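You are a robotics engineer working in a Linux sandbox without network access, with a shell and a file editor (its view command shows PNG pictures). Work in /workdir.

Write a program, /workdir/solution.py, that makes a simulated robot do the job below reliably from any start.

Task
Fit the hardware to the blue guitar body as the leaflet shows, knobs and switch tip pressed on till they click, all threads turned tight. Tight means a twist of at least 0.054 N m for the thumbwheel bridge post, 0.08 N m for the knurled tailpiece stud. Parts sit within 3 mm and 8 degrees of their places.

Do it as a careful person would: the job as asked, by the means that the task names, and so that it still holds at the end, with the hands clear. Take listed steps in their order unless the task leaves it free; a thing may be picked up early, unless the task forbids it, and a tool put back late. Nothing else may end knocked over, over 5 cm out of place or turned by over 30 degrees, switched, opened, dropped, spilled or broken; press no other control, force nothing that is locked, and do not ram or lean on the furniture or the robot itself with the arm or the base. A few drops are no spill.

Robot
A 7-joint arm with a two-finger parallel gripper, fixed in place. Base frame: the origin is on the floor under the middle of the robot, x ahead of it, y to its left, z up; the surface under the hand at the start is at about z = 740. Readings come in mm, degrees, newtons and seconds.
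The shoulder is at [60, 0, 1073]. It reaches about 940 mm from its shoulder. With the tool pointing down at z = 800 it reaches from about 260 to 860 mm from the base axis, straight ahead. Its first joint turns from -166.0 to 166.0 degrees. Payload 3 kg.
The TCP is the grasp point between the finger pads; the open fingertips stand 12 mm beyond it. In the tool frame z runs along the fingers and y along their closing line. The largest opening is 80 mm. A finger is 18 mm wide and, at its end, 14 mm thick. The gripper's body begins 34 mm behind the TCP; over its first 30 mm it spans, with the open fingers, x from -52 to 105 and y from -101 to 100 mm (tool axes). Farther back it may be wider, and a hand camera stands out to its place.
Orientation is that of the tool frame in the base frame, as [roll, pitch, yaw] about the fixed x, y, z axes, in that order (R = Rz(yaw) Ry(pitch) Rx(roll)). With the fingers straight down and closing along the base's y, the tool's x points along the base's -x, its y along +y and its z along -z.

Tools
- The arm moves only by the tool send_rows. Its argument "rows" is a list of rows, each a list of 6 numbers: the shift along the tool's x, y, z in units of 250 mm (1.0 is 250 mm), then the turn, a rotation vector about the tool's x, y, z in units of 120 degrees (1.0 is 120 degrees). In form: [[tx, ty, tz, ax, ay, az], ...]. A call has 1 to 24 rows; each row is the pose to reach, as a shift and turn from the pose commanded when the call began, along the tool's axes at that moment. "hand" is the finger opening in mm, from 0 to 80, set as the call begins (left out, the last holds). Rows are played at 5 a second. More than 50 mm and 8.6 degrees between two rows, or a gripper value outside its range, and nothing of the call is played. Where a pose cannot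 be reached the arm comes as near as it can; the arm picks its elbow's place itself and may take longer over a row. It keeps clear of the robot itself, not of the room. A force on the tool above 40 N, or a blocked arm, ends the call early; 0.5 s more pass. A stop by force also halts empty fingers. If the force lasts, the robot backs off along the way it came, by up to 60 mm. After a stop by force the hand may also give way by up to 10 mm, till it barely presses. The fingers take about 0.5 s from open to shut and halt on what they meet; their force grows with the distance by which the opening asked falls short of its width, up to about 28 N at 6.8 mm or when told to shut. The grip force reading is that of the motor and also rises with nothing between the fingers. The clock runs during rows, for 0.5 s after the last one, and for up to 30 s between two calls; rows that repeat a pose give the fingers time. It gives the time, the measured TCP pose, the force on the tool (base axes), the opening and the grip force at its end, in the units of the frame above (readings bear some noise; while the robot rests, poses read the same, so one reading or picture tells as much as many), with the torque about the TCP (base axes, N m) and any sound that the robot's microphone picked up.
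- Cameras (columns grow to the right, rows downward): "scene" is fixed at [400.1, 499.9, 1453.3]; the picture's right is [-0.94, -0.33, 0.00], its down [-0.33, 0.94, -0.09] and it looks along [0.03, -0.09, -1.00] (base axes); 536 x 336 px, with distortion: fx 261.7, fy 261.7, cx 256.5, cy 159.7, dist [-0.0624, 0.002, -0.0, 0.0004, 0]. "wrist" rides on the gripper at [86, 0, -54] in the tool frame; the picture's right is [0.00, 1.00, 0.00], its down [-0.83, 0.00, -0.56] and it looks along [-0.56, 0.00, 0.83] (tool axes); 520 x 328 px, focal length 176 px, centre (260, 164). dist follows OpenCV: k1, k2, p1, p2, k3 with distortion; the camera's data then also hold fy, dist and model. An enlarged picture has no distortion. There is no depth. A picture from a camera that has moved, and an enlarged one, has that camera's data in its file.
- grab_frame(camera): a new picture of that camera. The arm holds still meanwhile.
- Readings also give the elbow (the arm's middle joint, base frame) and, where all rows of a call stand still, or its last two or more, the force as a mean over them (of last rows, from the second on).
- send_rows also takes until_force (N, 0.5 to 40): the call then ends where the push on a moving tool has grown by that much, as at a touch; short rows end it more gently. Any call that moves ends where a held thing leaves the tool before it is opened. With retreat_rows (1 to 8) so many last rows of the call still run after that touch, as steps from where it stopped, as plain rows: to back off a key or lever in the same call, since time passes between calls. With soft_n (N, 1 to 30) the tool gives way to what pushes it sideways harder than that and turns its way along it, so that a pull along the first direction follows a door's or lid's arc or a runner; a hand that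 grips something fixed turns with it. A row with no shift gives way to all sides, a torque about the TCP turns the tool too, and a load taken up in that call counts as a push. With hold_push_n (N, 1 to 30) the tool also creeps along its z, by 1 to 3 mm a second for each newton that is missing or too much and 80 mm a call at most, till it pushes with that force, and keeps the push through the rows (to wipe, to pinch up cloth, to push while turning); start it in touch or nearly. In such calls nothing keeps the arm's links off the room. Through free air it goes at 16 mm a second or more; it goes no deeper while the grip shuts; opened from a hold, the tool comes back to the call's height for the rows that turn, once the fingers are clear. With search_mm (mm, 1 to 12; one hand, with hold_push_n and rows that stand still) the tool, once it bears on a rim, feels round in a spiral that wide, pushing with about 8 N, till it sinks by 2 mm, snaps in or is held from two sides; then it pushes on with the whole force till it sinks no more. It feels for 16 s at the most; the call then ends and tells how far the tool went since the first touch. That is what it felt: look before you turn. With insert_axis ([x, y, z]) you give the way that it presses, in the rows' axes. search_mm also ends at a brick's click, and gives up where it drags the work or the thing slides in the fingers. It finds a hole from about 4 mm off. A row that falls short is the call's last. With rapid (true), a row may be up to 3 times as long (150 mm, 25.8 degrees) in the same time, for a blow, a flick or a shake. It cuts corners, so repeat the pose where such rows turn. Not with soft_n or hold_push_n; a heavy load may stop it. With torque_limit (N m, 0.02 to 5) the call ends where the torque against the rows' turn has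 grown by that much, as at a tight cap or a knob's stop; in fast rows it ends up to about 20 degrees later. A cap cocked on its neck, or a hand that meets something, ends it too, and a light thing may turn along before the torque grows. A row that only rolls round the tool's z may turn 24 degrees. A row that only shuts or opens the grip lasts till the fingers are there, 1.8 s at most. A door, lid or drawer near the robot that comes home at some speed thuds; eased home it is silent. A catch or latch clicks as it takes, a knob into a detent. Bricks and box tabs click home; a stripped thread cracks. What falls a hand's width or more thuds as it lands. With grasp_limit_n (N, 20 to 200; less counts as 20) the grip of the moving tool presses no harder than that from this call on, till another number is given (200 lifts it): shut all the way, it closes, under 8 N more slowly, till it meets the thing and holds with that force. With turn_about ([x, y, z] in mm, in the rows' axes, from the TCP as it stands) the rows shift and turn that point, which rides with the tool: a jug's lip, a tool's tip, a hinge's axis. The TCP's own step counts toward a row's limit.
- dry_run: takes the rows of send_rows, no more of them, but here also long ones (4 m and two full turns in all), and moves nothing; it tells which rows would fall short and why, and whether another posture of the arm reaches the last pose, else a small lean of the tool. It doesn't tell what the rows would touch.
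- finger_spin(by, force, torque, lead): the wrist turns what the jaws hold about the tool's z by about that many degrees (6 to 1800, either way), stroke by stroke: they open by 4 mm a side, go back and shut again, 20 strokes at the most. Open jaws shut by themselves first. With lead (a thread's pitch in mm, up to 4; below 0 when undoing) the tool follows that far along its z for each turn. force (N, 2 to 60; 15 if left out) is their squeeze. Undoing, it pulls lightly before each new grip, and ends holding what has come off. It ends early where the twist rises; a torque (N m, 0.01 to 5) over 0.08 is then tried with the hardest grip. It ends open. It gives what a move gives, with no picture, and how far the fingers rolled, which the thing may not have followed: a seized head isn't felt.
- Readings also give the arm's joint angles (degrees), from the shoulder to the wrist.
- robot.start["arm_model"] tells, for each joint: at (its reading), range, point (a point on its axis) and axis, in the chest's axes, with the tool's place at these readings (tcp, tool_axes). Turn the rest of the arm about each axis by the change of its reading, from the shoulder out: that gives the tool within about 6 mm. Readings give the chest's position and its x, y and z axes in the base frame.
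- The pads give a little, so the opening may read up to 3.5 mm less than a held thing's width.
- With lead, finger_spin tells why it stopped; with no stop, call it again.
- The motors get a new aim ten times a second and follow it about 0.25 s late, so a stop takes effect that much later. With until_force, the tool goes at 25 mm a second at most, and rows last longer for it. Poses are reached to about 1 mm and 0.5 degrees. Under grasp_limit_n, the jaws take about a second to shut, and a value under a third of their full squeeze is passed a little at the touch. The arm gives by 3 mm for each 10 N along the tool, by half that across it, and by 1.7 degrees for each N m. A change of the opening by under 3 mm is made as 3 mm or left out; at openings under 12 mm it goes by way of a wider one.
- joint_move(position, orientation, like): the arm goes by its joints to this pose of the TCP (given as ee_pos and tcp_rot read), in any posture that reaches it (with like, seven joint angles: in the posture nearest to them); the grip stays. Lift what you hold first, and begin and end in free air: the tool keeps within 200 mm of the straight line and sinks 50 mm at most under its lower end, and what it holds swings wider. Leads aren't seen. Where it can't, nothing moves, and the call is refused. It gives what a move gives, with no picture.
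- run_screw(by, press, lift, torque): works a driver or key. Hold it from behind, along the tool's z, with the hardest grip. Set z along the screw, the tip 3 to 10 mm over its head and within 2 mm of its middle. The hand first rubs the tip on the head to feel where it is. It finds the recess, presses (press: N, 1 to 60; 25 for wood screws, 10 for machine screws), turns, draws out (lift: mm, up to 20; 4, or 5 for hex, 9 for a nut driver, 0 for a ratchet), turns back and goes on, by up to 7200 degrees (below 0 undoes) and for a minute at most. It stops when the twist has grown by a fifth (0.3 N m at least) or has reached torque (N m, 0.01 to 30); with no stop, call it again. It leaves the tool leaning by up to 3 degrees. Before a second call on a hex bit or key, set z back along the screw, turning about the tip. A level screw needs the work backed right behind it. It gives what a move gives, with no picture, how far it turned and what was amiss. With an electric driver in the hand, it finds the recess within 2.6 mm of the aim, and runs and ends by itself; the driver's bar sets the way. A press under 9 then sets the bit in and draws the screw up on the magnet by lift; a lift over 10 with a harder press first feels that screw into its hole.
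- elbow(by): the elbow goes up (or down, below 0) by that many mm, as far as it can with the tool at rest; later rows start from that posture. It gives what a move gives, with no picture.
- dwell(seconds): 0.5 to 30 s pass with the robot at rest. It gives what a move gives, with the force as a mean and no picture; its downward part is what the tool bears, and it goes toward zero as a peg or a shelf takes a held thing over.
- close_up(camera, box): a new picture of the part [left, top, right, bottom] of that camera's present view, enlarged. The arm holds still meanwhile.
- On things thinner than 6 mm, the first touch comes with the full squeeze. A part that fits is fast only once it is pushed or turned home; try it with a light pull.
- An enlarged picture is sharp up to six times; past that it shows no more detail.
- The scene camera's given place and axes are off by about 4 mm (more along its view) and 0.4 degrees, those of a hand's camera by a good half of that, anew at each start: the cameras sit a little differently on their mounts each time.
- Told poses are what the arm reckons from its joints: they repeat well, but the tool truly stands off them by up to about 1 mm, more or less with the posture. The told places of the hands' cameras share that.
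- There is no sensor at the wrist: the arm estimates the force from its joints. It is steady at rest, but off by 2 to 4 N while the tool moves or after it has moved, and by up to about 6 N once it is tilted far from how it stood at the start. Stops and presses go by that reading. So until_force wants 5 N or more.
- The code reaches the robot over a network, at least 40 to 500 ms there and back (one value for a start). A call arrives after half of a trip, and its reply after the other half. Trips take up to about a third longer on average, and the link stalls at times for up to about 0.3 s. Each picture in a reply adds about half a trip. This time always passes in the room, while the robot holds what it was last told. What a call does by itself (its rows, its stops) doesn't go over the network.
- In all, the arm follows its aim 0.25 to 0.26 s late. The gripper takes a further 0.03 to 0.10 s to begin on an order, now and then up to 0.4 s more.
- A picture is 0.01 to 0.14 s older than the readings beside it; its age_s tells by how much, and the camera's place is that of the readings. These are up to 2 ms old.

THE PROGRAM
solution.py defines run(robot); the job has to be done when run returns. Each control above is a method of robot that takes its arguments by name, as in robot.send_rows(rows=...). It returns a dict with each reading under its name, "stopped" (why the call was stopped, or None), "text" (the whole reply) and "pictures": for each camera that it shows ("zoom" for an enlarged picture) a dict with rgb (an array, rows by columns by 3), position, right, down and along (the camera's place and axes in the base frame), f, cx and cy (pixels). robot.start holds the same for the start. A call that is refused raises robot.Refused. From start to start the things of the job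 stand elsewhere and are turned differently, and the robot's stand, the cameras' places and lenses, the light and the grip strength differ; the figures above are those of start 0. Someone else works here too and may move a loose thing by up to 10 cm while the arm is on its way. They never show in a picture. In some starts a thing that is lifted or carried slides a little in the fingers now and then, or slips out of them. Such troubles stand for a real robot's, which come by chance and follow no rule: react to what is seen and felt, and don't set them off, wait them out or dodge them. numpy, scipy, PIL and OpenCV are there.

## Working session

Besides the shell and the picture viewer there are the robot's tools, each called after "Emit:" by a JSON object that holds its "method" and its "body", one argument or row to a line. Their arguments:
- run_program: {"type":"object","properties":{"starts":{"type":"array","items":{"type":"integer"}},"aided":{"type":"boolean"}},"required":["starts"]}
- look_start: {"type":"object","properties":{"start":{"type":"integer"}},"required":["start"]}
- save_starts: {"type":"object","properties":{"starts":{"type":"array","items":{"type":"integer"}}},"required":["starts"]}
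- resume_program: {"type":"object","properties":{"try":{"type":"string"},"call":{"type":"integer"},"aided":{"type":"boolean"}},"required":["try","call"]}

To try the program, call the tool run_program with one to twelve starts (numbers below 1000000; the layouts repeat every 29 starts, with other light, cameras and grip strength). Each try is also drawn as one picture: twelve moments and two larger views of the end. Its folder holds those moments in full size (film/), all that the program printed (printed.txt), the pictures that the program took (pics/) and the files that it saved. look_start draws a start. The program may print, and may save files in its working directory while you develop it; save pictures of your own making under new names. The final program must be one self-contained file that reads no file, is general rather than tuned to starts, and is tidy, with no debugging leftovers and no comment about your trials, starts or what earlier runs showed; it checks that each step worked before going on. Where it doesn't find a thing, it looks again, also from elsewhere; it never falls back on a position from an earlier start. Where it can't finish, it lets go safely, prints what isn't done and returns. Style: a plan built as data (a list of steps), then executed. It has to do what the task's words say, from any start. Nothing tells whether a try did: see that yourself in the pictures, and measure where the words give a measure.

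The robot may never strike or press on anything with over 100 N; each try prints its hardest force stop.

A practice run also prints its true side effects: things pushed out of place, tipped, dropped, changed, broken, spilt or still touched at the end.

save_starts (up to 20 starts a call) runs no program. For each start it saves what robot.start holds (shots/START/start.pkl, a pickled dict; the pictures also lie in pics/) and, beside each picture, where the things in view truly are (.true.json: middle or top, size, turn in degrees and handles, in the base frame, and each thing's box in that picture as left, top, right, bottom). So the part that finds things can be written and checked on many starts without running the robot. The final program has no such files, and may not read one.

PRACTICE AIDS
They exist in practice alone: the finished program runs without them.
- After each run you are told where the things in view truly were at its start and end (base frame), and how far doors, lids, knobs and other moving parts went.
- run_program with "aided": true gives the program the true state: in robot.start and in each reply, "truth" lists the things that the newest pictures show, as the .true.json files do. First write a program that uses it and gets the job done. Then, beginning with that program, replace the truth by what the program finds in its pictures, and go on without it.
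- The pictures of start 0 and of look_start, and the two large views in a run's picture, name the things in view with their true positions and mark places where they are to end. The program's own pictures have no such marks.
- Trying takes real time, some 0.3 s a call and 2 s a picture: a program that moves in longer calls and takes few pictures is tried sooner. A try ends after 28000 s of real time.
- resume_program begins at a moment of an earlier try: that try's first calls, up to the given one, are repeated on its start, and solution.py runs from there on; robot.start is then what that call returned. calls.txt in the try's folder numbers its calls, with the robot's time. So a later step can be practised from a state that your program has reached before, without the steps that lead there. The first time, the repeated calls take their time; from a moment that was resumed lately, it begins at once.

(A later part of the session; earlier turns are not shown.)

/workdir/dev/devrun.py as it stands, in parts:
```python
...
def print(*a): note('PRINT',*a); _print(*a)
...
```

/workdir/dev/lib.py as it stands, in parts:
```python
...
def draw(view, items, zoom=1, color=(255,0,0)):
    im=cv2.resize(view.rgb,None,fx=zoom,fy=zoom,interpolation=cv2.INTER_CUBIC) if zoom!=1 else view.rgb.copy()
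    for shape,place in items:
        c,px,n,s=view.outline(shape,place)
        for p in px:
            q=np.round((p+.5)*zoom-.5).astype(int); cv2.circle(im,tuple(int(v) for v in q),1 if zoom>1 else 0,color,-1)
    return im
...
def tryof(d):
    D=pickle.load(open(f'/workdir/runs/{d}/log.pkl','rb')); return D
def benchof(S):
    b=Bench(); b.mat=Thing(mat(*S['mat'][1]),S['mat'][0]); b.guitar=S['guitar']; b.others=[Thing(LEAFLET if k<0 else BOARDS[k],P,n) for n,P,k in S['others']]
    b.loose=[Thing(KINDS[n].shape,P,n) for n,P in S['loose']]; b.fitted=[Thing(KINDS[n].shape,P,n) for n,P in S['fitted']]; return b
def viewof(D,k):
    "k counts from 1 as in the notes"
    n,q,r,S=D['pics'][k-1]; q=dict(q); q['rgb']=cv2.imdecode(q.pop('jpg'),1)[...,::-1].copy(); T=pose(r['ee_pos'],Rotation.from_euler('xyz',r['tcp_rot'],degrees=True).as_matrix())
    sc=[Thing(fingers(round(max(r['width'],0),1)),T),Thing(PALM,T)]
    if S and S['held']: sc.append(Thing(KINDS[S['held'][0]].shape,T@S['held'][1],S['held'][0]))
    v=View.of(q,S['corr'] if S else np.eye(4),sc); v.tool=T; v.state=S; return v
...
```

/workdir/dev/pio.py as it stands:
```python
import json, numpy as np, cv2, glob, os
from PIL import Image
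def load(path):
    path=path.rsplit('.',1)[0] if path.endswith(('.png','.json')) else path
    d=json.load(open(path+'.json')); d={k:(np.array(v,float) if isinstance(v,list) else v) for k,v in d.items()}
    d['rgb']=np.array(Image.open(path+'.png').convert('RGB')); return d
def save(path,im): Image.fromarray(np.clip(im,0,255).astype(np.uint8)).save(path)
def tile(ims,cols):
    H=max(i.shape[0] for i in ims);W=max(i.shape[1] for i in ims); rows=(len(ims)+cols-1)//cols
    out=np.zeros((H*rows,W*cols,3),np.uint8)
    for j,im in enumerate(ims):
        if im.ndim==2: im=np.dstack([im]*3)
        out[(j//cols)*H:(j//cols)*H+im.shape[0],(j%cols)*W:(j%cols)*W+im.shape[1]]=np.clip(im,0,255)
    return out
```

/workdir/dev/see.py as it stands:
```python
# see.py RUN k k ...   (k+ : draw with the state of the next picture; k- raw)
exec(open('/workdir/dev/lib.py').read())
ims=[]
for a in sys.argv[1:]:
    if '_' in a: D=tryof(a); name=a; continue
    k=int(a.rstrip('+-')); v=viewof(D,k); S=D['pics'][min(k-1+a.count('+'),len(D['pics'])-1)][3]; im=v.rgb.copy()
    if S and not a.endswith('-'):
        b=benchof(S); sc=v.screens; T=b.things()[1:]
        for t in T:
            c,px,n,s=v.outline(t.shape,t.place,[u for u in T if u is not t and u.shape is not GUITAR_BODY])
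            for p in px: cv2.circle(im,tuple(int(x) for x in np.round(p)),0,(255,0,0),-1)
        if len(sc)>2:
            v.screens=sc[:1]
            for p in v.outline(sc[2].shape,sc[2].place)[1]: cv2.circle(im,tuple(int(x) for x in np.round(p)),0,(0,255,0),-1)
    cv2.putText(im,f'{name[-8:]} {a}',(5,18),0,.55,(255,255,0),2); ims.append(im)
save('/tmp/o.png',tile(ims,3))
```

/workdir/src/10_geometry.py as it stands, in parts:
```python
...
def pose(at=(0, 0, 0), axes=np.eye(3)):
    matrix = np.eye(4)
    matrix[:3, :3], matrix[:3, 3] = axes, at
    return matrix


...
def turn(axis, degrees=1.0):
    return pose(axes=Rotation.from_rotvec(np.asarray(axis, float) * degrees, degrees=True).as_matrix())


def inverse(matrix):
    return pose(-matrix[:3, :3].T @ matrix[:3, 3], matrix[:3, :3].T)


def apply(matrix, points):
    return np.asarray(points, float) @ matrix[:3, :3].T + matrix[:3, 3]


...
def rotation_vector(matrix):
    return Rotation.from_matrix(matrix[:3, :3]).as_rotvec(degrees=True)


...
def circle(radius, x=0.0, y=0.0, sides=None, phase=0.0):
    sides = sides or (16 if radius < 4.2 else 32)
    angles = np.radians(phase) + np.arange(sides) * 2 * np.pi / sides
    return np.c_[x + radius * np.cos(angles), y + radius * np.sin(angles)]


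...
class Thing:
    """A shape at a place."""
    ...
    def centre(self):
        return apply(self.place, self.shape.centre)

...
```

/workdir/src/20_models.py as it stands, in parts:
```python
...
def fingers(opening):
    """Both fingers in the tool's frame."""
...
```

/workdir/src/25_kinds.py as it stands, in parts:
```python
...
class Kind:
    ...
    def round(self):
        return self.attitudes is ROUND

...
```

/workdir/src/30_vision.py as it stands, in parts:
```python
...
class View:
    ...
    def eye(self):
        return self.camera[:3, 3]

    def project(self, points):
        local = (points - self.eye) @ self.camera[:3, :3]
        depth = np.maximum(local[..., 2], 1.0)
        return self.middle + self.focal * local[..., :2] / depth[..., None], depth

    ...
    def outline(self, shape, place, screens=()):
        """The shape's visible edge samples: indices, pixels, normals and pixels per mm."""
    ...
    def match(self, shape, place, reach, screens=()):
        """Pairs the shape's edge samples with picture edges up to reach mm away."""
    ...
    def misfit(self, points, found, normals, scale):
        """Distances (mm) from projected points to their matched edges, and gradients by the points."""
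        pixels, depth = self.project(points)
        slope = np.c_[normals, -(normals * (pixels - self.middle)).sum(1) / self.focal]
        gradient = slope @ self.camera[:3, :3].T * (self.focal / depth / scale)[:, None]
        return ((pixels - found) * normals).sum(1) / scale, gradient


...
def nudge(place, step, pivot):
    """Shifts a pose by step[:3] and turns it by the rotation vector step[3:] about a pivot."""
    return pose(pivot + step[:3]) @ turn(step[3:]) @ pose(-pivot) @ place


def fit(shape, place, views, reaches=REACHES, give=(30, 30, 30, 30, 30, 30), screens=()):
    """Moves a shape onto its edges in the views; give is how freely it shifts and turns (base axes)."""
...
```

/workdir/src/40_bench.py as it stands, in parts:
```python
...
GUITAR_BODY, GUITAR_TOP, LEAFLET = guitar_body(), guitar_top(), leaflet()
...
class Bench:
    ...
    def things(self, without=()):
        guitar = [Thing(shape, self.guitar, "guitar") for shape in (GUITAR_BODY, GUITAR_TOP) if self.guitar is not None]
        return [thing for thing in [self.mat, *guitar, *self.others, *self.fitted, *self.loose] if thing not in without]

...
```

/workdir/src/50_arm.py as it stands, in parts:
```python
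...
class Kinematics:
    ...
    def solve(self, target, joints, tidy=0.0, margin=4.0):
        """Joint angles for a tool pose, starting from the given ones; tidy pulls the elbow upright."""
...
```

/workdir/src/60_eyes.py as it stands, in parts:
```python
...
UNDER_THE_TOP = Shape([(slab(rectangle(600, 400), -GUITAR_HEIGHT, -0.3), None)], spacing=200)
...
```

```bash
cd /workdir && cat > dev/ba.py <<'E'
exec(open('/workdir/dev/lib.py').read())
def joint(groups, corr, reaches=(3,2,1.5,1,.7,.5,.4), cam=(3,3,5,.3,.3,.3), verbose=False):
    # groups: list of dict(shape, place, give, views=[(view, nominal camera, screens)])
    n=6+6*len(groups); start=[g['place'] for g in groups]
    for reach in reaches:
        for g in groups:
            for v,c,s in g['views']: v.camera=c@corr
            g['m']=[v.match(g['shape'],g['place'],reach,s) for v,c,s in g['views']]
        for _ in range(3):
            N=np.zeros((n,n)); P=np.zeros(n)
            K=np.diag(0.2/np.square(cam)); N[:6,:6]+=K; P[:6]+=K@np.r_[corr[:3,3],rotation_vector(corr)]
            for k,g in enumerate(groups):
                sl=slice(6+6*k,12+6*k); piv=apply(g['place'],g['shape'].centre); K=np.diag(0.2/np.square(g['give']))
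                N[sl,sl]+=K; P[sl]+=K@np.r_[piv-apply(start[k],g['shape'].centre),rotation_vector(g['place']@inverse(start[k]))]
                for (v,c,s),(ch,fo,no,sc,w) in zip(g['views'],g['m']):
                    v.camera=c@corr; pts=apply(g['place'],g['shape'].at[ch]); e,gr=v.misfit(pts,fo,no,sc)
                    rows=np.zeros((len(e),n)); R=v.camera[:3,:3]
                    rows[:,:3]=-gr@R; rows[:,3:6]=-np.radians(np.cross(pts-v.eye,gr))@R; rows[:,sl]=np.c_[gr,np.radians(np.cross(pts-piv,gr))]
                    w=w/(1+(e/np.maximum(.5*reach,.7/sc))**2)**2
                    N+=rows.T@(rows*w[:,None]); P+=rows.T@(w*e)
            d=-np.linalg.solve(N,P); corr=corr@pose(d[:3])@turn(d[3:6])
            for k,g in enumerate(groups): g['place']=nudge(g['place'],d[6+6*k:12+6*k],apply(g['place'],g['shape'].centre))
    return corr
def nominal(D,k):
    v=viewof(D,k); c=v.camera@inverse(v.state['corr'] if v.state else np.eye(4)); return v,c
E
cat > /tmp/a.py <<'E'
exec(open('/workdir/dev/ba.py').read())
r=sys.argv[1]; D=tryof(r); last=int(sys.argv[2])
ks=[]
for k in range(4,last+1):
    n,q,rr,S=D['pics'][k-1]
    if S is None: continue
    v=viewof(D,k); b=benchof(S); sc=[*b.fitted,Thing(UNDER_THE_TOP,b.guitar)]
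    if len(v.outline(GUITAR_TOP,b.guitar,sc)[0])>25 and v.eye[2]<1000 and v.rgb.shape[1]>500: ks.append(k)
print(ks)
G=D['pics'][9][3]['guitar']; corr0=D['pics'][9][3]['corr']
def mk(k):
    v,c=nominal(D,k); b=benchof(v.state); return v,c,[*b.fitted,*[p for p in b.loose if p.centre[2]>770],Thing(UNDER_THE_TOP,b.guitar)]
fg=[]
for k in range(1,12):
    n,q,rr,S=D['pics'][k-1]
    if S and rr['width']<40 and k<8:
        v,c=nominal(D,k); v.screens=[]; fg.append(dict(shape=fingers(max(rr['width'],0)),place=v.tool,give=(.001,)*6,views=[(v,c,[])]))
views=[mk(k) for k in ks]
def report(corr,G):
    out=[]
    for k,(v,c,s) in zip(ks,views):
        v.camera=c@corr; P=fit(GUITAR_TOP,G,[v],(4,3,2,1.5,1,.7,.5,.4),(9,9,.01,.01,.01,.01),s); out.append(f"{k}:"+'%.1f,%.1f'%tuple((P-G)[:2,3]))
    print(' '.join(out))
print('fingers only',corr0[:3,3].round(2)); report(corr0,G)
for f in (fg,[]):
    g=dict(shape=GUITAR_TOP,place=G,give=(9,9,9,.01,.01,3),views=views); corr=joint([g,*f],corr0)
    print('joint',len(f),corr[:3,3].round(2),rotation_vector(corr).round(2),g['place'][:3,3].round(1)); report(corr,g['place'])
E
OMP_NUM_THREADS=1 python /tmp/a.py 015_start14 55 & OMP_NUM_THREADS=1 python /tmp/a.py 015_start4 55 >/tmp/b; wait; cat /tmp/b
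```

```text
[6, 7, 21, 22, 23, 24, 25, 29, 30, 31, 32, 33, 37, 38, 39, 40, 41, 45, 46, 47, 48, 49, 53, 54, 55]
fingers only [-0.8   1.71  1.04]
6:1.0,0.1 7:-0.1,-0.0 21:0.5,-0.1 22:0.3,0.4 23:0.3,0.4 24:-0.0,-0.1 25:0.6,-0.0 29:0.6,1.3 30:0.4,0.7 31:0.1,0.8 32:0.9,1.1 33:0.3,1.3 37:1.3,1.0 38:1.3,0.9 39:1.1,0.9 40:1.4,1.3 41:1.1,0.9 45:0.0,-0.2 46:0.2,0.0 47:0.3,0.0 48:0.0,0.0 49:0.0,0.0 53:0.0,0.0 54:0.0,0.0 55:0.0,0.0
joint 2 [-0.48  1.51  1.45] [-0.17 -0.06  0.34] [493.4   1.3 783.6]
6:0.1,-0.0 7:-0.1,0.0 21:0.1,0.0 22:0.2,0.1 23:0.0,0.1 24:-0.1,0.0 25:-0.1,0.0 29:0.0,0.0 30:0.0,0.0 31:0.0,0.0 32:0.0,0.0 33:0.0,0.0 37:0.2,-0.2 38:0.1,0.1 39:0.2,0.0 40:-0.1,0.1 41:0.1,-0.1 45:0.2,-0.1 46:0.3,-0.4 47:0.4,-0.4 48:0.0,0.0 49:0.0,0.0 53:0.0,0.0 54:0.0,0.0 55:0.0,0.0
joint 0 [-0.5   1.51  1.42] [-0.17 -0.06  0.37] [493.4   1.3 783.7]
6:0.1,0.0 7:-0.1,0.0 21:0.1,0.0 22:0.2,0.1 23:0.0,0.1 24:-0.1,0.0 25:-0.1,0.0 29:0.0,0.0 30:0.0,0.0 31:0.0,0.0 32:0.0,0.0 33:0.0,0.0 37:0.2,-0.2 38:0.1,0.1 39:0.2,0.0 40:-0.1,-0.0 41:0.1,-0.1 45:0.3,-0.1 46:0.3,-0.4 47:0.4,-0.4 48:0.0,0.0 49:0.0,0.0 53:0.0,0.0 54:0.0,0.0 55:0.0,0.0
[6, 7, 21, 22, 23, 24, 25, 29, 30, 31, 32, 33, 37, 38, 39, 40, 41, 45, 46, 47, 48, 49, 53, 54, 55]
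fingers only [ 0.85 -1.78 -0.44]
6:0.0,-0.1 7:-0.6,0.3 21:0.1,-0.1 22:0.3,-0.0 23:0.2,-0.1 24:0.2,-0.4 25:0.2,-0.5 29:-0.2,0.2 30:-0.2,0.2 31:-0.3,0.2 32:-0.6,-0.7 33:-0.8,-0.6 37:0.4,-0.5 38:0.4,-0.3 39:0.5,-0.3 40:0.2,-0.2 41:0.4,-0.3 45:-0.9,0.4 46:-0.1,-0.1 47:-1.0,0.5 48:0.0,0.0 49:0.0,0.0 53:0.0,0.0 54:0.0,0.0 55:0.0,0.0
joint 2 [ 0.56 -1.91  0.19] [0.05 0.15 0.04] [457.4 390.  782.4]
6:0.1,-0.1 7:0.0,0.0 21:-0.2,0.1 22:0.1,0.1 23:0.1,0.0 24:-0.0,-0.1 25:-0.0,0.0 29:0.0,0.0 30:0.0,0.0 31:0.0,0.0 32:0.0,0.0 33:0.0,0.0 37:0.3,-0.1 38:0.0,0.0 39:0.0,0.2 40:-0.1,0.1 41:0.1,0.1 45:-0.6,0.1 46:0.0,0.0 47:-0.8,0.1 48:0.0,0.0 49:0.0,0.0 53:0.0,0.0 54:0.0,0.0 55:0.0,0.0
joint 0 [ 0.58 -1.85 -0.18] [0.01 0.16 0.07] [457.4 390.  782.7]
6:0.1,-0.2 7:0.1,-0.0 21:-0.1,-0.0 22:0.2,-0.0 23:0.1,-0.0 24:-0.0,-0.0 25:-0.1,0.0 29:-0.2,0.2 30:0.0,0.1 31:-0.0,0.1 32:-0.7,-0.6 33:-0.6,-0.8 37:0.1,-0.1 38:-0.1,0.1 39:-0.0,0.1 40:-0.1,0.2 41:0.2,0.0 45:-0.5,0.4 46:-0.2,0.1 47:-0.5,0.2 48:0.0,0.0 49:0.0,0.0 53:0.0,0.0 54:0.0,0.0 55:0.0,0.0
```

```bash
cd /workdir && for s in 4 7 0 14; do echo start $s; grep -E "lowered|grip \[" runs/015_start$s/notes.txt | head -12 | awk '{$1="";$3=""; printf "%s |", $0}'; echo; done; sed -n '523,531p;540,544p;687,691p;700,708p' runs/015_start4/mycalls.txt | cut -c1-230
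```

```text
start 4
 p22  grip [0.4 -0.1 0.3] [0.2 0.3 -0.1] (0.64 0.63) | p23  lowered [-0.2 0.2] -17 | p30  grip [-0.3 -0.2 -0] [-0.1 -0.9 -0.2] (0.58 0.59) | p31  lowered [0.2 0.1] -17.3 | p38  grip [0 -0.1 -0] [-0 -0.5 0] (0.81 0.82) | p39  lowered [0.2 0.1] -0.3 | p46  grip [-0.1 -0 3.1] [0.2 -0.6 -0.1] (0.53 0.84) | p47  lowered [0.6 0.2] -1.1 | p54  grip [0.4 -0.1 0.2] [0.1 0.4 -0] (0.8 0.81) | p55  lowered [0.2 -0.1] -1.3 | p70  grip [1.4 -0 0.4] [0 -1 0] (0.76 0.83) | p71  lowered [0.2 -0.3] 0.5 |
start 7
 p22  grip [0.5 -0 0.6] [0 0 0] (0.62 0.62) | p23  lowered [0 -0.1] -16.6 | p30  grip [0.1 -0 0] [-0.1 -0.7 0.1] (0.58 0.57) | p31  lowered [0.2 0.3] -16.9 | p38  grip [-0.1 0.1 0.3] [0.2 -0 0] (0.84 0.84) | p39  lowered [0.4 0.7] -0.3 | p46  grip [0.2 0.1 -0] [-0.1 -0.5 0.2] (0.82 0.82) | p47  lowered [0.2 -0.2] -0.9 | p54  grip [-0.4 0 -0.2] [-0 0.4 0] (0.81 0.81) | p55  lowered [-0.3 -0] -1 | p109  grip [0.4 0.1 0.3] [-0 -1.4 0] (0.79 0.8) | p111  grip [-0.1 -0 0.2] [-0 0.6 0] (0.79 0.79) |
start 0
 p28  grip [-0.3 0 3.6] [-0.1 -0.1 0.1] (0.36 0.56) | p29  lowered [-0 0.2] -17.9 | p36  grip [0.4 0.1 0.1] [-0 0.1 0.1] (0.52 0.52) | p37  lowered [-0.4 0.1] -17.4 | p44  grip [-0.1 0.1 0.4] [-0.1 0 -0.3] (0.8 0.8) | p45  lowered [0.2 0.2] -1.2 | p52  grip [-0.5 0 1] [-0.4 -0.4 0.4] (0.8 0.8) | p53  lowered [-0 0.2] -2 | p60  grip [0.4 -0.1 0.2] [0.1 0.4 -0] (0.77 0.78) | p61  lowered [0.3 0.3] -1.6 | p115  grip [-0.2 0 0] [-0 0.6 -0] (0.79 0.78) | p117  grip [-0.7 0 -0.1] [-0 -2.4 0] (0.77 0.76) |
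start 14
 p22  grip [0.1 -0 0.3] [0 0.1 -0.1] (0.61 0.61) | p23  lowered [-0.4 -0.5] -16.8 | p30  grip [0.1 -0.3 -0.1] [-0.1 -0.6 -0] (0.59 0.6) | p31  lowered [0 0.3] -16.8 | p38  grip [-0.8 -0 -0.5] [0.1 0 -0.2] (0.84 0.84) | p39  lowered [-0.2 -0.4] -0.3 | p46  grip [-0.4 -0.1 -0.4] [0.2 -0.6 0.1] (0.82 0.82) | p47  lowered [-0.3 -0.6] -1 | p54  grip [0.1 -0.1 0.1] [0 0.4 -0] (0.8 0.79) | p55  lowered [-0.4 0.2] -1.1 | p64  grip [-0.5 -0 -0.2] [0 0.7 -0] (0.82 0.81) | p65  lowered [0.3 0.2] -1.6 |
#523 t930.4 cpu0.0 finger_spin {'by': 20, 'force': 60, 'torque': 0.062099999999999995, 'lead': 0.8} [449.1, 449.6, 796.1] [179.9, 0.1, -56.0] F[0.5, 1.1, -1.7] w25.5 q[46, 33, 3, 116, -3, 30, -73]  
#524 t931.8 cpu0.0 send_rows {'rows': 4, 'hand': 22.7} [449.0, 449.5, 796.5] [179.9, -0.1, -25.9] F[-0.1, -0.1, -2.6] w22.4 q[40, 33, 9, 116, -10, 31, -98]  
#525 t933.9 cpu0.0 send_rows {'rows': 7, 'hand': 0.0} [449.2, 449.3, 796.4] [179.8, 0.2, -66.0] F[-0.9, 1.4, -0.4] w15.4 q[47, 33, 2, 117, -2, 30, -64]  
#526 t935.3 cpu0.0 send_rows {'rows': 1, 'hand': 22.7} [449.2, 449.3, 796.4] [179.8, 0.2, -66.0] F[-0.6, 0.9, -0.4] w22.4 q[47, 33, 2, 117, -2, 30, -64]  
#527 t937.1 cpu0.0 send_rows {'rows': 6, 'until_force': 12} [449.3, 449.4, 826.5] [179.8, 0.2, -66.0] F[-0.2, 0.5, -1.4] w22.4 q[48, 29, 1, 117, 0, 34, -65]  
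#528 t938.3 cpu0.4 send_rows {'rows': 1} [449.4, 449.3, 832.8] [179.8, 0.2, -66.0] F[-0.9, 0.7, -2.4] w22.4 q[48, 28, 1, 117, 0, 34, -65]  
#529 t941.9 cpu0.0 joint_move {} [449.5, 449.4, 833.2] [179.9, -0.1, 59.0] F[-0.3, 0.1, -1.4] w22.4 q[42, 29, 7, 118, -6, 34, -186]  
#530 t942.9 cpu0.0 send_rows {'rows': 1, 'hand': 18.0} [449.5, 449.4, 833.2] [179.9, -0.1, 58.9] F[-0.3, 0.1, -1.1] w18.5 q[42, 29, 7, 118, -6, 34, -186]  
#531 t946.7 cpu0.0 send_rows {'rows': 13, 'until_force': 7} [448.8, 449.4, 805.2] [-179.9, 0.2, 58.9] F[-1.8, 2.0, -0.2] w18.5 q[43, 32, 6, 117, -6, 32, -186]  stopped in row 13: the force on the tool changed by as much as was ask
#540 t955.8 cpu0.0 close_up {} [482.3, 369.5, 868.9] [180.0, -0.3, 59.0] F[0.5, 1.0, -1.8] w24.5 q[44, 20, -2, 125, 2, 35, -199]  
#541 t958.7 cpu1.0 joint_move {} [449.5, 448.7, 868.6] [180.0, -0.3, 59.0] F[-1.5, 0.1, -2.4] w24.5 q[43, 24, 6, 118, -4, 38, -187]  
#542 t960.6 cpu0.0 send_rows {'rows': 2} [448.8, 449.2, 833.0] [-179.8, 0.3, 58.5] F[-0.6, 0.5, -1.8] w24.5 q[43, 29, 6, 117, -5, 35, -186]  
#543 t961.4 cpu0.0 send_rows {'rows': 1, 'hand': 18.0} [448.6, 449.4, 833.4] [-179.8, 0.3, 58.5] F[-0.6, 0.6, -2.2] w18.5 q[43, 29, 6, 117, -5, 35, -186]  
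#544 t965.0 cpu0.0 send_rows {'rows': 13, 'until_force': 7} [449.3, 449.4, 805.1] [-179.9, 0.3, 59.0] F[-0.3, -0.1, 0.3] w18.5 q[43, 32, 6, 116, -6, 32, -186]  stopped in row 13: the force on the tool changed by as much as was ask
#687 t1189.5 cpu0.0 close_up {} [495.1, 376.3, 868.8] [-179.9, -0.1, 68.0] F[-0.7, 0.8, -0.9] w80.1 q[38, 22, 3, 122, -2, 36, -206]  
#688 t1191.9 cpu0.8 joint_move {} [449.3, 449.9, 869.0] [-180.0, 0.1, 58.6] F[0.2, 0.9, -2.1] w80.1 q[45, 24, 4, 118, -3, 38, -188]  
#689 t1193.0 cpu0.0 send_rows {'rows': 2} [449.2, 449.7, 834.7] [180.0, 0.1, 59.1] F[0.1, 0.5, -2.8] w80.1 q[45, 28, 4, 117, -4, 34, -188]  
#690 t1194.4 cpu0.0 send_rows {'rows': 1, 'hand': 18.0} [449.2, 449.6, 834.5] [180.0, 0.1, 59.1] F[0.2, 0.4, -2.9] w18.2 q[45, 28, 4, 117, -4, 34, -188]  
#691 t1197.9 cpu0.0 send_rows {'rows': 13, 'until_force': 7} [449.0, 449.4, 804.7] [180.0, 0.1, 58.6] F[0.6, 0.7, -1.7] w18.2 q[45, 32, 4, 117, -4, 32, -186]  stopped in row 13: the force on the tool changed by as much as was aske
#700 t1206.8 cpu0.0 close_up {} [482.2, 369.6, 868.9] [-180.0, 0.1, 58.6] F[0.5, 1.7, -0.7] w24.1 q[45, 20, -4, 125, 2, 35, -199]  
#701 t1209.0 cpu0.9 joint_move {} [448.9, 449.8, 869.5] [179.9, 0.2, 58.6] F[-0.8, 0.6, -2.1] w24.1 q[43, 24, 6, 118, -4, 38, -187]  
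#702 t1210.0 cpu0.0 send_rows {'rows': 2} [449.1, 449.7, 834.1] [-179.7, -0.3, 59.0] F[-1.4, 0.9, 0.3] w24.1 q[43, 28, 6, 118, -5, 34, -187]  
#703 t1211.0 cpu0.0 send_rows {'rows': 1, 'hand': 18.0} [449.5, 449.1, 833.6] [-179.7, -0.1, 59.0] F[-1.9, 0.9, 0.1] w18.2 q[43, 28, 6, 118, -5, 34, -187]  
#704 t1214.0 cpu0.0 send_rows {'rows': 12, 'until_force': 7} [448.4, 450.6, 804.9] [-179.7, -0.1, 59.0] F[-0.3, 0.5, 0.2] w18.2 q[43, 32, 6, 117, -6, 31, -186]  
#705 t1215.0 cpu0.0 send_rows {'rows': 1, 'hand': 0.0} [449.3, 449.9, 805.3] [-179.8, -0.1, 59.0] F[2.4, -0.2, -0.2] w2.8 q[43, 32, 6, 117, -6, 31, -186]  
#706 t1216.7 cpu0.0 send_rows {'rows': 6, 'hold_push_n': 4.5} [449.4, 449.9, 805.3] [-179.8, -0.1, 59.0] F[0.3, -1.3, 3.9] w2.8 q[43, 32, 6, 117, -6, 31, -186]  
#707 t1220.1 cpu0.0 send_rows {'rows': 14, 'hand': 0.0} [449.1, 449.8, 804.9] [179.9, -0.1, 138.7] F[0.8, -2.4, 4.0] w2.8 q[93, 44, -45, 114, 47, 42, 60]  
#708 t1221.1 cpu0.0 send_rows {'rows': 2} [449.1, 449.8, 804.9] [180.0, 0.0, 138.7] F[1.8, 0.2, -5.4] w2.8 q[93, 44, -45, 114, 47, 42, 61]  
```

```bash
cd /workdir && sed -n '488,523p' runs/015_start4/mycalls.txt | cut -c1-200; OMP_NUM_THREADS=1 python dev/see.py 015_start4 75 76 77 78 83 84 128 129 131 171 172 188
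```

```text
#488 t839.9 cpu0.0 close_up {} [449.3, 448.3, 821.0] [-179.9, 0.0, 58.2] F[-2.3, 1.1, -1.5] w2.8 q[42, 30, 7, 117, -6, 33, -185]  
#489 t841.2 cpu0.1 dwell {'seconds': 0.5} [449.3, 448.3, 821.0] [-179.9, 0.0, 58.2] F[-2.1, 1.2, -1.3] w2.8 q[42, 30, 7, 117, -6, 33, -185]  
#490 t841.2 cpu0.0 close_up {} [449.3, 448.3, 821.0] [-179.9, 0.0, 58.2] F[-2.1, 1.2, -1.3] w2.8 q[42, 30, 7, 117, -6, 33, -185]  
#491 t842.6 cpu0.3 send_rows {'rows': 2} [449.2, 449.9, 811.5] [-179.9, 0.0, 58.7] F[-0.5, 0.5, -1.4] w2.8 q[42, 31, 7, 117, -6, 32, -185]  
#492 t844.6 cpu0.0 send_rows {'rows': 8, 'until_force': 6} [449.2, 449.9, 803.8] [-179.9, 0.0, 58.7] F[-1.0, 0.3, -1.2] w3.1 q[42, 32, 7, 117, -7, 31, -185]  stopped in row 7: the force on the tool ch
#493 t846.4 cpu0.0 send_rows {'rows': 6, 'hold_push_n': 4.5} [449.2, 449.9, 803.8] [-179.9, -0.2, 58.8] F[-1.7, 0.9, 4.2] w3.1 q[42, 32, 7, 117, -7, 31, -185]  
#494 t849.8 cpu0.0 send_rows {'rows': 14, 'hand': 0.0} [449.6, 449.6, 803.3] [180.0, 0.2, 139.0] F[-0.4, 1.8, 4.3] w2.8 q[93, 44, -44, 114, 46, 42, 61]  
#495 t850.8 cpu0.0 send_rows {'rows': 2} [449.6, 449.6, 803.3] [-179.9, 0.3, 139.1] F[2.1, 4.2, -3.5] w3.1 q[93, 44, -44, 114, 46, 42, 61]  
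#496 t851.6 cpu0.0 send_rows {'rows': 1} [449.6, 449.6, 803.3] [-180.0, 0.3, 139.1] F[1.2, 3.2, 1.8] w3.1 q[93, 44, -44, 114, 46, 42, 61]  
#497 t855.3 cpu0.0 send_rows {'rows': 15, 'hand': 12.0} [448.7, 449.5, 802.9] [179.8, 0.0, 59.3] F[-0.2, -0.3, 2.4] w11.9 q[42, 32, 7, 117, -8, 31, -185]  
#498 t859.0 cpu0.0 send_rows {'rows': 14, 'hand': 0.0} [450.0, 449.3, 803.0] [179.7, 0.3, 139.4] F[1.7, 3.4, 0.8] w3.1 q[93, 44, -44, 114, 47, 41, 60]  
#499 t863.0 cpu0.0 send_rows {'rows': 14, 'hand': 12.0} [449.1, 449.7, 803.1] [179.6, -0.2, 59.6] F[-0.9, 0.2, -0.6] w12.2 q[42, 32, 7, 117, -8, 31, -185]  
#500 t866.6 cpu0.0 send_rows {'rows': 14, 'hand': 0.0} [449.9, 449.3, 802.6] [179.8, 0.2, 139.2] F[0.1, 3.0, 1.9] w2.8 q[93, 44, -44, 114, 47, 41, 60]  
#501 t870.2 cpu0.0 send_rows {'rows': 14, 'hand': 12.0} [449.0, 449.5, 803.0] [180.0, -0.3, 59.6] F[-0.5, -0.1, 0.9] w11.9 q[42, 32, 7, 117, -7, 31, -186]  
#502 t873.8 cpu0.0 send_rows {'rows': 14, 'hand': 0.0} [449.5, 449.5, 802.7] [179.9, 0.2, 139.0] F[1.0, 3.4, 1.6] w2.8 q[93, 44, -44, 114, 47, 42, 60]  
#503 t877.2 cpu0.0 send_rows {'rows': 14, 'hand': 12.0} [448.8, 449.8, 802.8] [179.7, 0.0, 59.5] F[0.2, 1.0, 2.7] w11.9 q[42, 32, 7, 117, -7, 31, -185]  
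#504 t881.0 cpu0.0 send_rows {'rows': 14, 'hand': 0.0} [449.4, 449.5, 802.6] [179.8, 0.3, 139.3] F[0.0, 3.7, -0.8] w3.1 q[93, 44, -44, 114, 47, 42, 60]  
#505 t885.0 cpu0.0 send_rows {'rows': 14, 'hand': 12.0} [448.8, 449.6, 802.7] [179.7, -0.1, 59.4] F[-2.0, 1.9, 0.5] w12.2 q[43, 32, 6, 117, -7, 31, -185]  
#506 t888.5 cpu0.0 send_rows {'rows': 14, 'hand': 0.0} [449.9, 449.3, 802.4] [179.8, 0.3, 139.1] F[0.9, 1.2, 0.1] w3.1 q[93, 44, -44, 114, 47, 42, 60]  
#507 t892.1 cpu0.0 send_rows {'rows': 14, 'hand': 12.0} [449.0, 448.2, 802.1] [179.8, -0.2, 59.3] F[-0.8, 1.5, -0.1] w11.9 q[43, 32, 6, 117, -7, 31, -186]  
#508 t895.7 cpu0.0 send_rows {'rows': 14, 'hand': 0.0} [450.1, 449.0, 801.9] [179.8, 0.3, 138.8] F[2.0, 0.6, -1.1] w3.1 q[93, 45, -45, 114, 47, 42, 60]  
#509 t899.3 cpu0.0 send_rows {'rows': 14, 'hand': 12.0} [448.7, 449.2, 801.9] [179.6, -0.1, 59.4] F[-1.6, 2.4, 0.2] w11.9 q[43, 32, 6, 117, -7, 31, -186]  
#510 t902.9 cpu0.0 send_rows {'rows': 14, 'hand': 0.0} [449.8, 449.1, 802.1] [179.7, 0.2, 138.8] F[0.6, 3.3, 0.3] w2.8 q[93, 44, -44, 114, 47, 41, 60]  
#511 t904.2 cpu0.0 send_rows {'rows': 1, 'hand': 12.0} [448.7, 449.1, 801.9] [179.7, 0.2, 138.8] F[-1.4, 0.7, -0.1] w11.9 q[93, 44, -44, 114, 47, 41, 60]  
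#512 t905.8 cpu0.0 send_rows {'rows': 5, 'until_force': 12} [449.2, 449.0, 826.5] [179.7, 0.2, 138.8] F[-3.0, 0.0, -1.9] w11.9 q[94, 41, -46, 115, 44, 43, 62]  
#513 t907.0 cpu0.1 send_rows {'rows': 2} [448.7, 449.6, 871.7] [-179.9, 0.1, 139.0] F[0.0, -0.1, -3.4] w11.9 q[98, 37, -52, 115, 40, 47, 64]  
#514 t911.3 cpu0.0 joint_move {} [449.2, 449.6, 871.7] [179.9, 0.0, -46.0] F[0.0, -0.1, -1.9] w11.9 q[47, 24, 2, 118, -1, 39, -84]  
#515 t912.2 cpu0.0 send_rows {'rows': 2} [449.1, 449.3, 822.0] [179.9, 0.0, -46.1] F[-0.4, 0.7, 0.1] w11.9 q[47, 30, 2, 117, -2, 33, -84]  
#516 t913.2 cpu0.0 send_rows {'rows': 1, 'hand': 22.7} [448.9, 449.0, 821.7] [179.9, 0.0, -46.6] F[-0.6, 0.5, -0.4] w22.8 q[47, 30, 2, 117, -2, 33, -83]  
#517 t916.0 cpu0.0 send_rows {'rows': 11, 'until_force': 7} [449.7, 449.6, 796.3] [-180.0, 0.2, -25.9] F[-1.1, 1.2, -1.4] w22.8 q[43, 33, 6, 116, -6, 31, -101]  
#518 t918.2 cpu0.0 send_rows {'rows': 7, 'hand': 0.0} [449.4, 449.2, 796.2] [-180.0, 0.2, -65.9] F[-1.7, -0.1, -1.0] w15.4 q[51, 33, -2, 117, 3, 30, -67]  
#519 t920.4 cpu0.0 send_rows {'rows': 7, 'hand': 22.7} [449.7, 449.2, 796.5] [-179.9, -0.1, -25.9] F[-0.9, 1.0, -1.5] w22.4 q[43, 33, 6, 117, -7, 30, -100]  
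#520 t922.6 cpu0.0 send_rows {'rows': 7, 'hand': 0.0} [449.3, 449.0, 796.4] [-180.0, 0.3, -65.9] F[-1.3, 1.5, -0.9] w15.4 q[51, 33, -2, 117, 2, 30, -67]  
#521 t924.6 cpu0.0 send_rows {'rows': 7, 'hand': 22.7} [449.4, 449.2, 796.0] [-180.0, 0.0, -26.0] F[-0.3, 0.3, -2.1] w22.4 q[42, 33, 6, 116, -7, 30, -100]  
#522 t925.8 cpu0.0 send_rows {'rows': 3, 'hand': 22.7} [449.2, 449.4, 796.7] [180.0, 0.1, -36.2] F[0.0, 0.3, -2.5] w22.4 q[46, 33, 3, 117, -3, 30, -92]  
#523 t930.4 cpu0.0 finger_spin {'by': 20, 'force': 60, 'torque': 0.062099999999999995, 'lead': 0.8} [449.1, 449.6, 796.1] [179.9, 0.1, -56.0] F[0.5, 1.1, -1.7] w25.5 q[46, 33, 3, 116, -3, 30, -73]  
```

View /tmp/o.png

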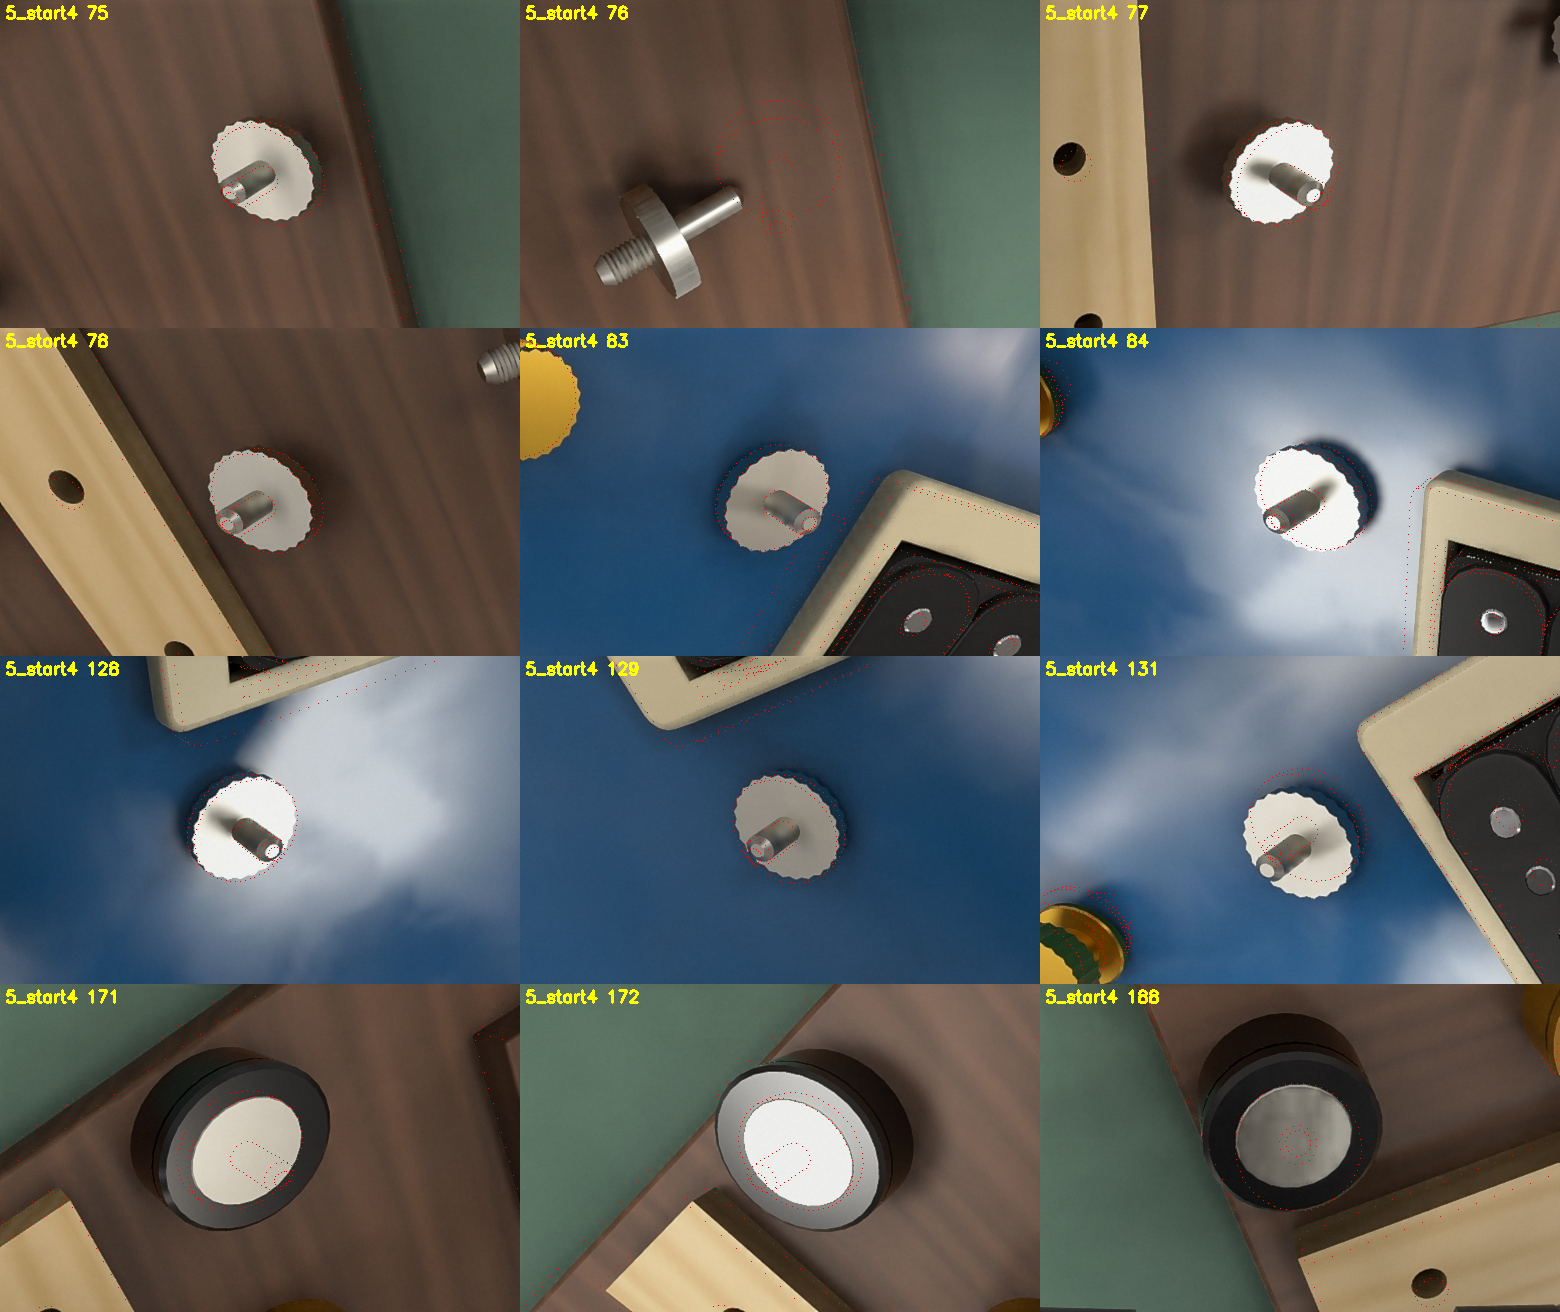

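```bash
cd /workdir && grep -E "lowered|twist|STEP [4-9]|pull" runs/015_start14/notes.txt | awk '/STEP 4/{p=1} p' | head -26 | awk '{$2="";$3=""; printf "%s |", $0}'; echo; grep found runs/015_start4/notes.txt | awk '{k=$1; if(k!=l){printf "\n%s ",k; l=k}; $1=$2=$3=$4=""; printf "%s;", $0}' | sed 's/  */ /g' | cut -c1-900; grep -c stroke runs/015_start14/notes.txt
```

```text
#208   STEP 4 stud |#238   lowered [-0.4 0.2] -1.1 |#243   STEP 4 stud |#258   pull 0 (-4 1.4 -7.2) |#286   twist the twist at the wrist rose to the torque asked for 2 |#297   STEP 5 stud |#327   lowered [0.3 0.2] -1.6 |#330   pull 0.1 (-3.4 -1.6 -11.4) |#361   twist the twist at the wrist rose to the torque asked for 1 |#372   STEP 6 post |#401   lowered [-0.7 -0.4] -3.5 |#404   pull 0.1 (2.5 0.5 -11.9) |#431   twist the twist at the wrist rose to the torque asked for 2 |#442   STEP 7 post |#473   lowered [-0.3 0.1] -2.6 |#476   pull 0 (1.5 3.4 -10.4) |#507   twist the twist at the wrist rose to the torque asked for 0 |#525   STEP 8 bridge |#554   lowered [0.1 0] 5.4 |#563   STEP 9 tailpiece |#593   lowered [0.1 -0.2] -0.7 |#636   lowered [-0.2 -0.2] 10.8 |#676   lowered [-0.7 -0.1] 9.8 |#718   lowered [0 0.4] 3.3 |#758   lowered [-0.4 0.1] 2.3 |#798   lowered [0.4 -0.4] 1.5 |

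#55 ring [701 241 750] 0 1.8; ring [818 187 750] 0 1.52; black humbucker [674 91 763] 0 1.39; cream humbucker [639 146 762] 6 1.37; tailpiece [291 722 754] 10 1.08; bridge [273 605 759] 8 1.08; washer [593 89 758] 0 1.92; gold knob [215 633 755] 0 1.62; gold knob [356 660 754] 0 1.46; black knob [183 671 755] 0 1.44; black knob [181 541 755] 0 1.17; post [120 529 761] 0 2.08; post [157 597 761] 0 1.96; stud [160 459 751] 0 1.83; stud [233 725 760] 0 1.64; tip [620 -5 748] 0 1.42;
#598 bridge [274 605 758] 8 1.22; tailpiece [291 722 754] 9 1.05; washer [593 89 757] 0 1.96; gold knob [216 633 755] 0 1.57; black knob [183 671 755] 0 1.43; black knob [181 540 756] 0 1.37; gold knob [356 660 755] 0 1.36; tip [620 -5 747] 0 1.6; post [125 551 755] 119 0.67;
#679 bridge [274 605 759] 6 1.16; tailpiece [291 722 754] 9 1.07; washer [593 89 756] 0 1.73; black knob [183 671 756] 0 1.65; gold knob [215 633 756] 0 1.57; gold knob [356 660 754] 0 1.31; black knob [857 583 749] 168 0.94; post [181 541 762] 0 1.36; tip [620 -5 747] 0 1.32; post [449 449 788] 0 1.11;
#800 bridge [274 605 758] 7 1.18; tailpiece [291 722 755] 9 1.09; washer [593 89 757] 0 1.88; gold knob [215 633 755] 0 1.56; black knob [183 671 756] 0 1.52; gold knob [355 660 755] 0 1.52; black knob [181 540 755] 0 1.35; tip [620 -5 747] 0 1.62; post [125 551 755] 119 0.68;
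#881 tailpiece [291 722 754] 8 1.13; bridge [274 605 758] 7 1.11; washer [593 89 757] 0 1.84; gold knob [216 633 755] 0 1.59; gold knob [356 660 755] 0 1.25; black knob [720 724 752] 124 0.95; black knob [859 582 753] 164 0.9; post [181 541 761] 0 1.37; tip [620 -5 747] 0 1.35; post [183 671 762] 0 1.28;
#902 post [183 671 762] 0 1.26;
#920 post [183 671 762] 0 1.24;
#938 post [183 671 762] 0 1.25;
29
```

```bash
cd /workdir && sed -n '238,242p;591,599p' runs/015_start14/mycalls.txt | cut -c1-290; for s in 4 7 0 14; do grep -E "^#[0-9]+ " runs/015_start$s/mycalls.txt | grep -iE "above 40|40 N|blocked|too large|exceed" | cut -c1-50,120-330; done | head; sed -n '241p;595p' runs/015_start14/calls.txt | cut -c1-400
```

```text
#238 t370.4 cpu0.0 send_rows {'rows': 4, 'until_force': 7} [534.7, 99.7, 808.5] [-179.9, 0.1, 30.4] F[-1.2, 0.2, 2.3] w13.9 q[2, 20, 9, 140, -8, 22, -193]  stopped in row 4: the force on the tool changed by as much as was asked; the commanded pose now lies on the ro
#239 t372.2 cpu0.0 send_rows {'rows': 6, 'hold_push_n': 4.5} [535.2, 99.6, 808.4] [-179.5, 0.4, 30.9] F[-0.8, 0.0, 4.1] w13.9 q[1, 20, 9, 139, -8, 22, -194]  
#240 t374.1 cpu0.0 send_rows {'rows': 14, 'hand': 0.0} [533.3, 99.0, 808.2] [179.3, 0.8, -52.5] F[-2.5, 0.2, 2.0] w13.9 q[18, 19, -6, 139, 6, 22, -120]  stopped in row 7: the force on the tool passed its limit at 40 N (the readings are from after the stop); the c
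#241 t375.3 cpu0.0 send_rows {'rows': 8, 'until_force': 12} [533.4, 98.8, 808.1] [179.2, 0.8, -52.3] F[-0.2, 0.5, -0.6] w13.9 q[18, 19, -6, 139, 6, 23, -120]  stopped in row 3: the force on the tool changed by as much as was asked; the commanded pose now lies on the ro
#242 t376.6 cpu0.0 send_rows {'rows': 1, 'hand': 20.8} [534.3, 98.3, 807.9] [179.2, 0.8, -52.3] F[-0.3, -0.1, 0.7] w20.9 q[18, 20, -6, 139, 6, 23, -120]  
#591 t1079.0 cpu0.3 send_rows {'rows': 2} [491.7, 116.4, 823.0] [179.9, -0.3, -179.1] F[1.6, -0.7, -0.3] w17.5 q[16, 13, -1, 147, 1, 20, 14]  
#592 t1080.4 cpu0.0 send_rows {'rows': 4} [492.3, 117.3, 805.8] [179.9, -0.2, -179.1] F[1.2, 0.6, 0.1] w17.5 q[16, 16, 0, 147, 1, 18, 14]  
#593 t1082.3 cpu0.0 send_rows {'rows': 6, 'until_force': 6} [491.4, 116.9, 798.2] [179.8, 0.2, -179.5] F[0.0, -0.2, 3.1] w17.5 q[16, 17, 0, 147, 1, 16, 14]  
#594 t1083.6 cpu0.0 send_rows {'rows': 1, 'hand': 23.7} [491.4, 117.0, 796.5] [179.8, 0.1, -179.5] F[1.2, 0.0, 0.6] w23.6 q[16, 18, 0, 147, 1, 16, 14]  stopped in row 1: the force on the tool passed its limit at 40 N (the readings are from after the stop); the c
#595 t1084.6 cpu0.0 send_rows {'rows': 1, 'hand': 0.0} [491.4, 116.9, 796.4] [179.9, 0.1, -179.5] F[0.9, -0.9, 0.6] w17.5 q[16, 18, -1, 147, 1, 16, 14]  
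#596 t1085.5 cpu0.0 send_rows {'rows': 1} [491.2, 116.8, 798.7] [179.8, 0.1, -179.5] F[0.6, 0.8, -0.6] w17.5 q[16, 17, 0, 147, 1, 16, 14]  
#597 t1089.0 cpu0.0 send_rows {'rows': 14, 'until_force': 6} [491.5, 97.7, 798.6] [179.8, 0.1, -179.5] F[-0.7, 4.9, -0.8] w17.5 q[14, 17, -1, 148, 1, 16, 11]  
#598 t1090.0 cpu0.0 send_rows {'rows': 1, 'hand': 23.7} [492.0, 97.3, 799.3] [179.8, 0.2, -179.5] F[0.5, 1.4, 0.8] w23.6 q[14, 17, -1, 148, 1, 16, 11]  
#599 t1092.3 cpu0.0 send_rows {'rows': 8, 'until_force': 12} [491.7, 96.7, 838.9] [179.8, 0.2, -179.5] F[0.1, 1.4, 0.0] w23.6 q[14, 10, -1, 148, 1, 22, 11]  
#240 t374.1 cpu0.0 send_rows {'rows': 14, 'hand':  q[18, 19, -6, 139, 6, 22, -120]  stopped in row 7: the force on the tool passed its limit at 40 N (the readings are from after the stop); the c
#594 t1083.6 cpu0.0 send_rows {'rows': 1, 'hand': .6 q[16, 18, 0, 147, 1, 16, 14]  stopped in row 1: the force on the tool passed its limit at 40 N (the readings are from after the stop); the c
241 375.3 s send_rows
595 1084.6 s send_rows
```

```bash
cd /workdir && cat > /tmp/a.py <<'E'
exec(open('/workdir/dev/lib.py').read())
D=tryof('015_start4'); ims=[]
for P in ([857,583,749],[720,724,752]):
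    best=sorted(range(146,171),key=lambda k:np.linalg.norm(viewof(D,k).eye[:2]-P[:2]))[:3]
    for k in best:
        v=viewof(D,k); b=benchof(D['pics'][171][3]); im=draw(v,[(t.shape,t.place) for t in b.things()[1:]]); p=v.project(np.array(P,float))[0]
        cv2.circle(im,tuple(int(x) for x in p),25,(255,255,0),1); ims.append(im)
save('/tmp/o.png',tile(ims,3))
E
OMP_NUM_THREADS=1 python /tmp/a.py
```

```text
(no output)
```

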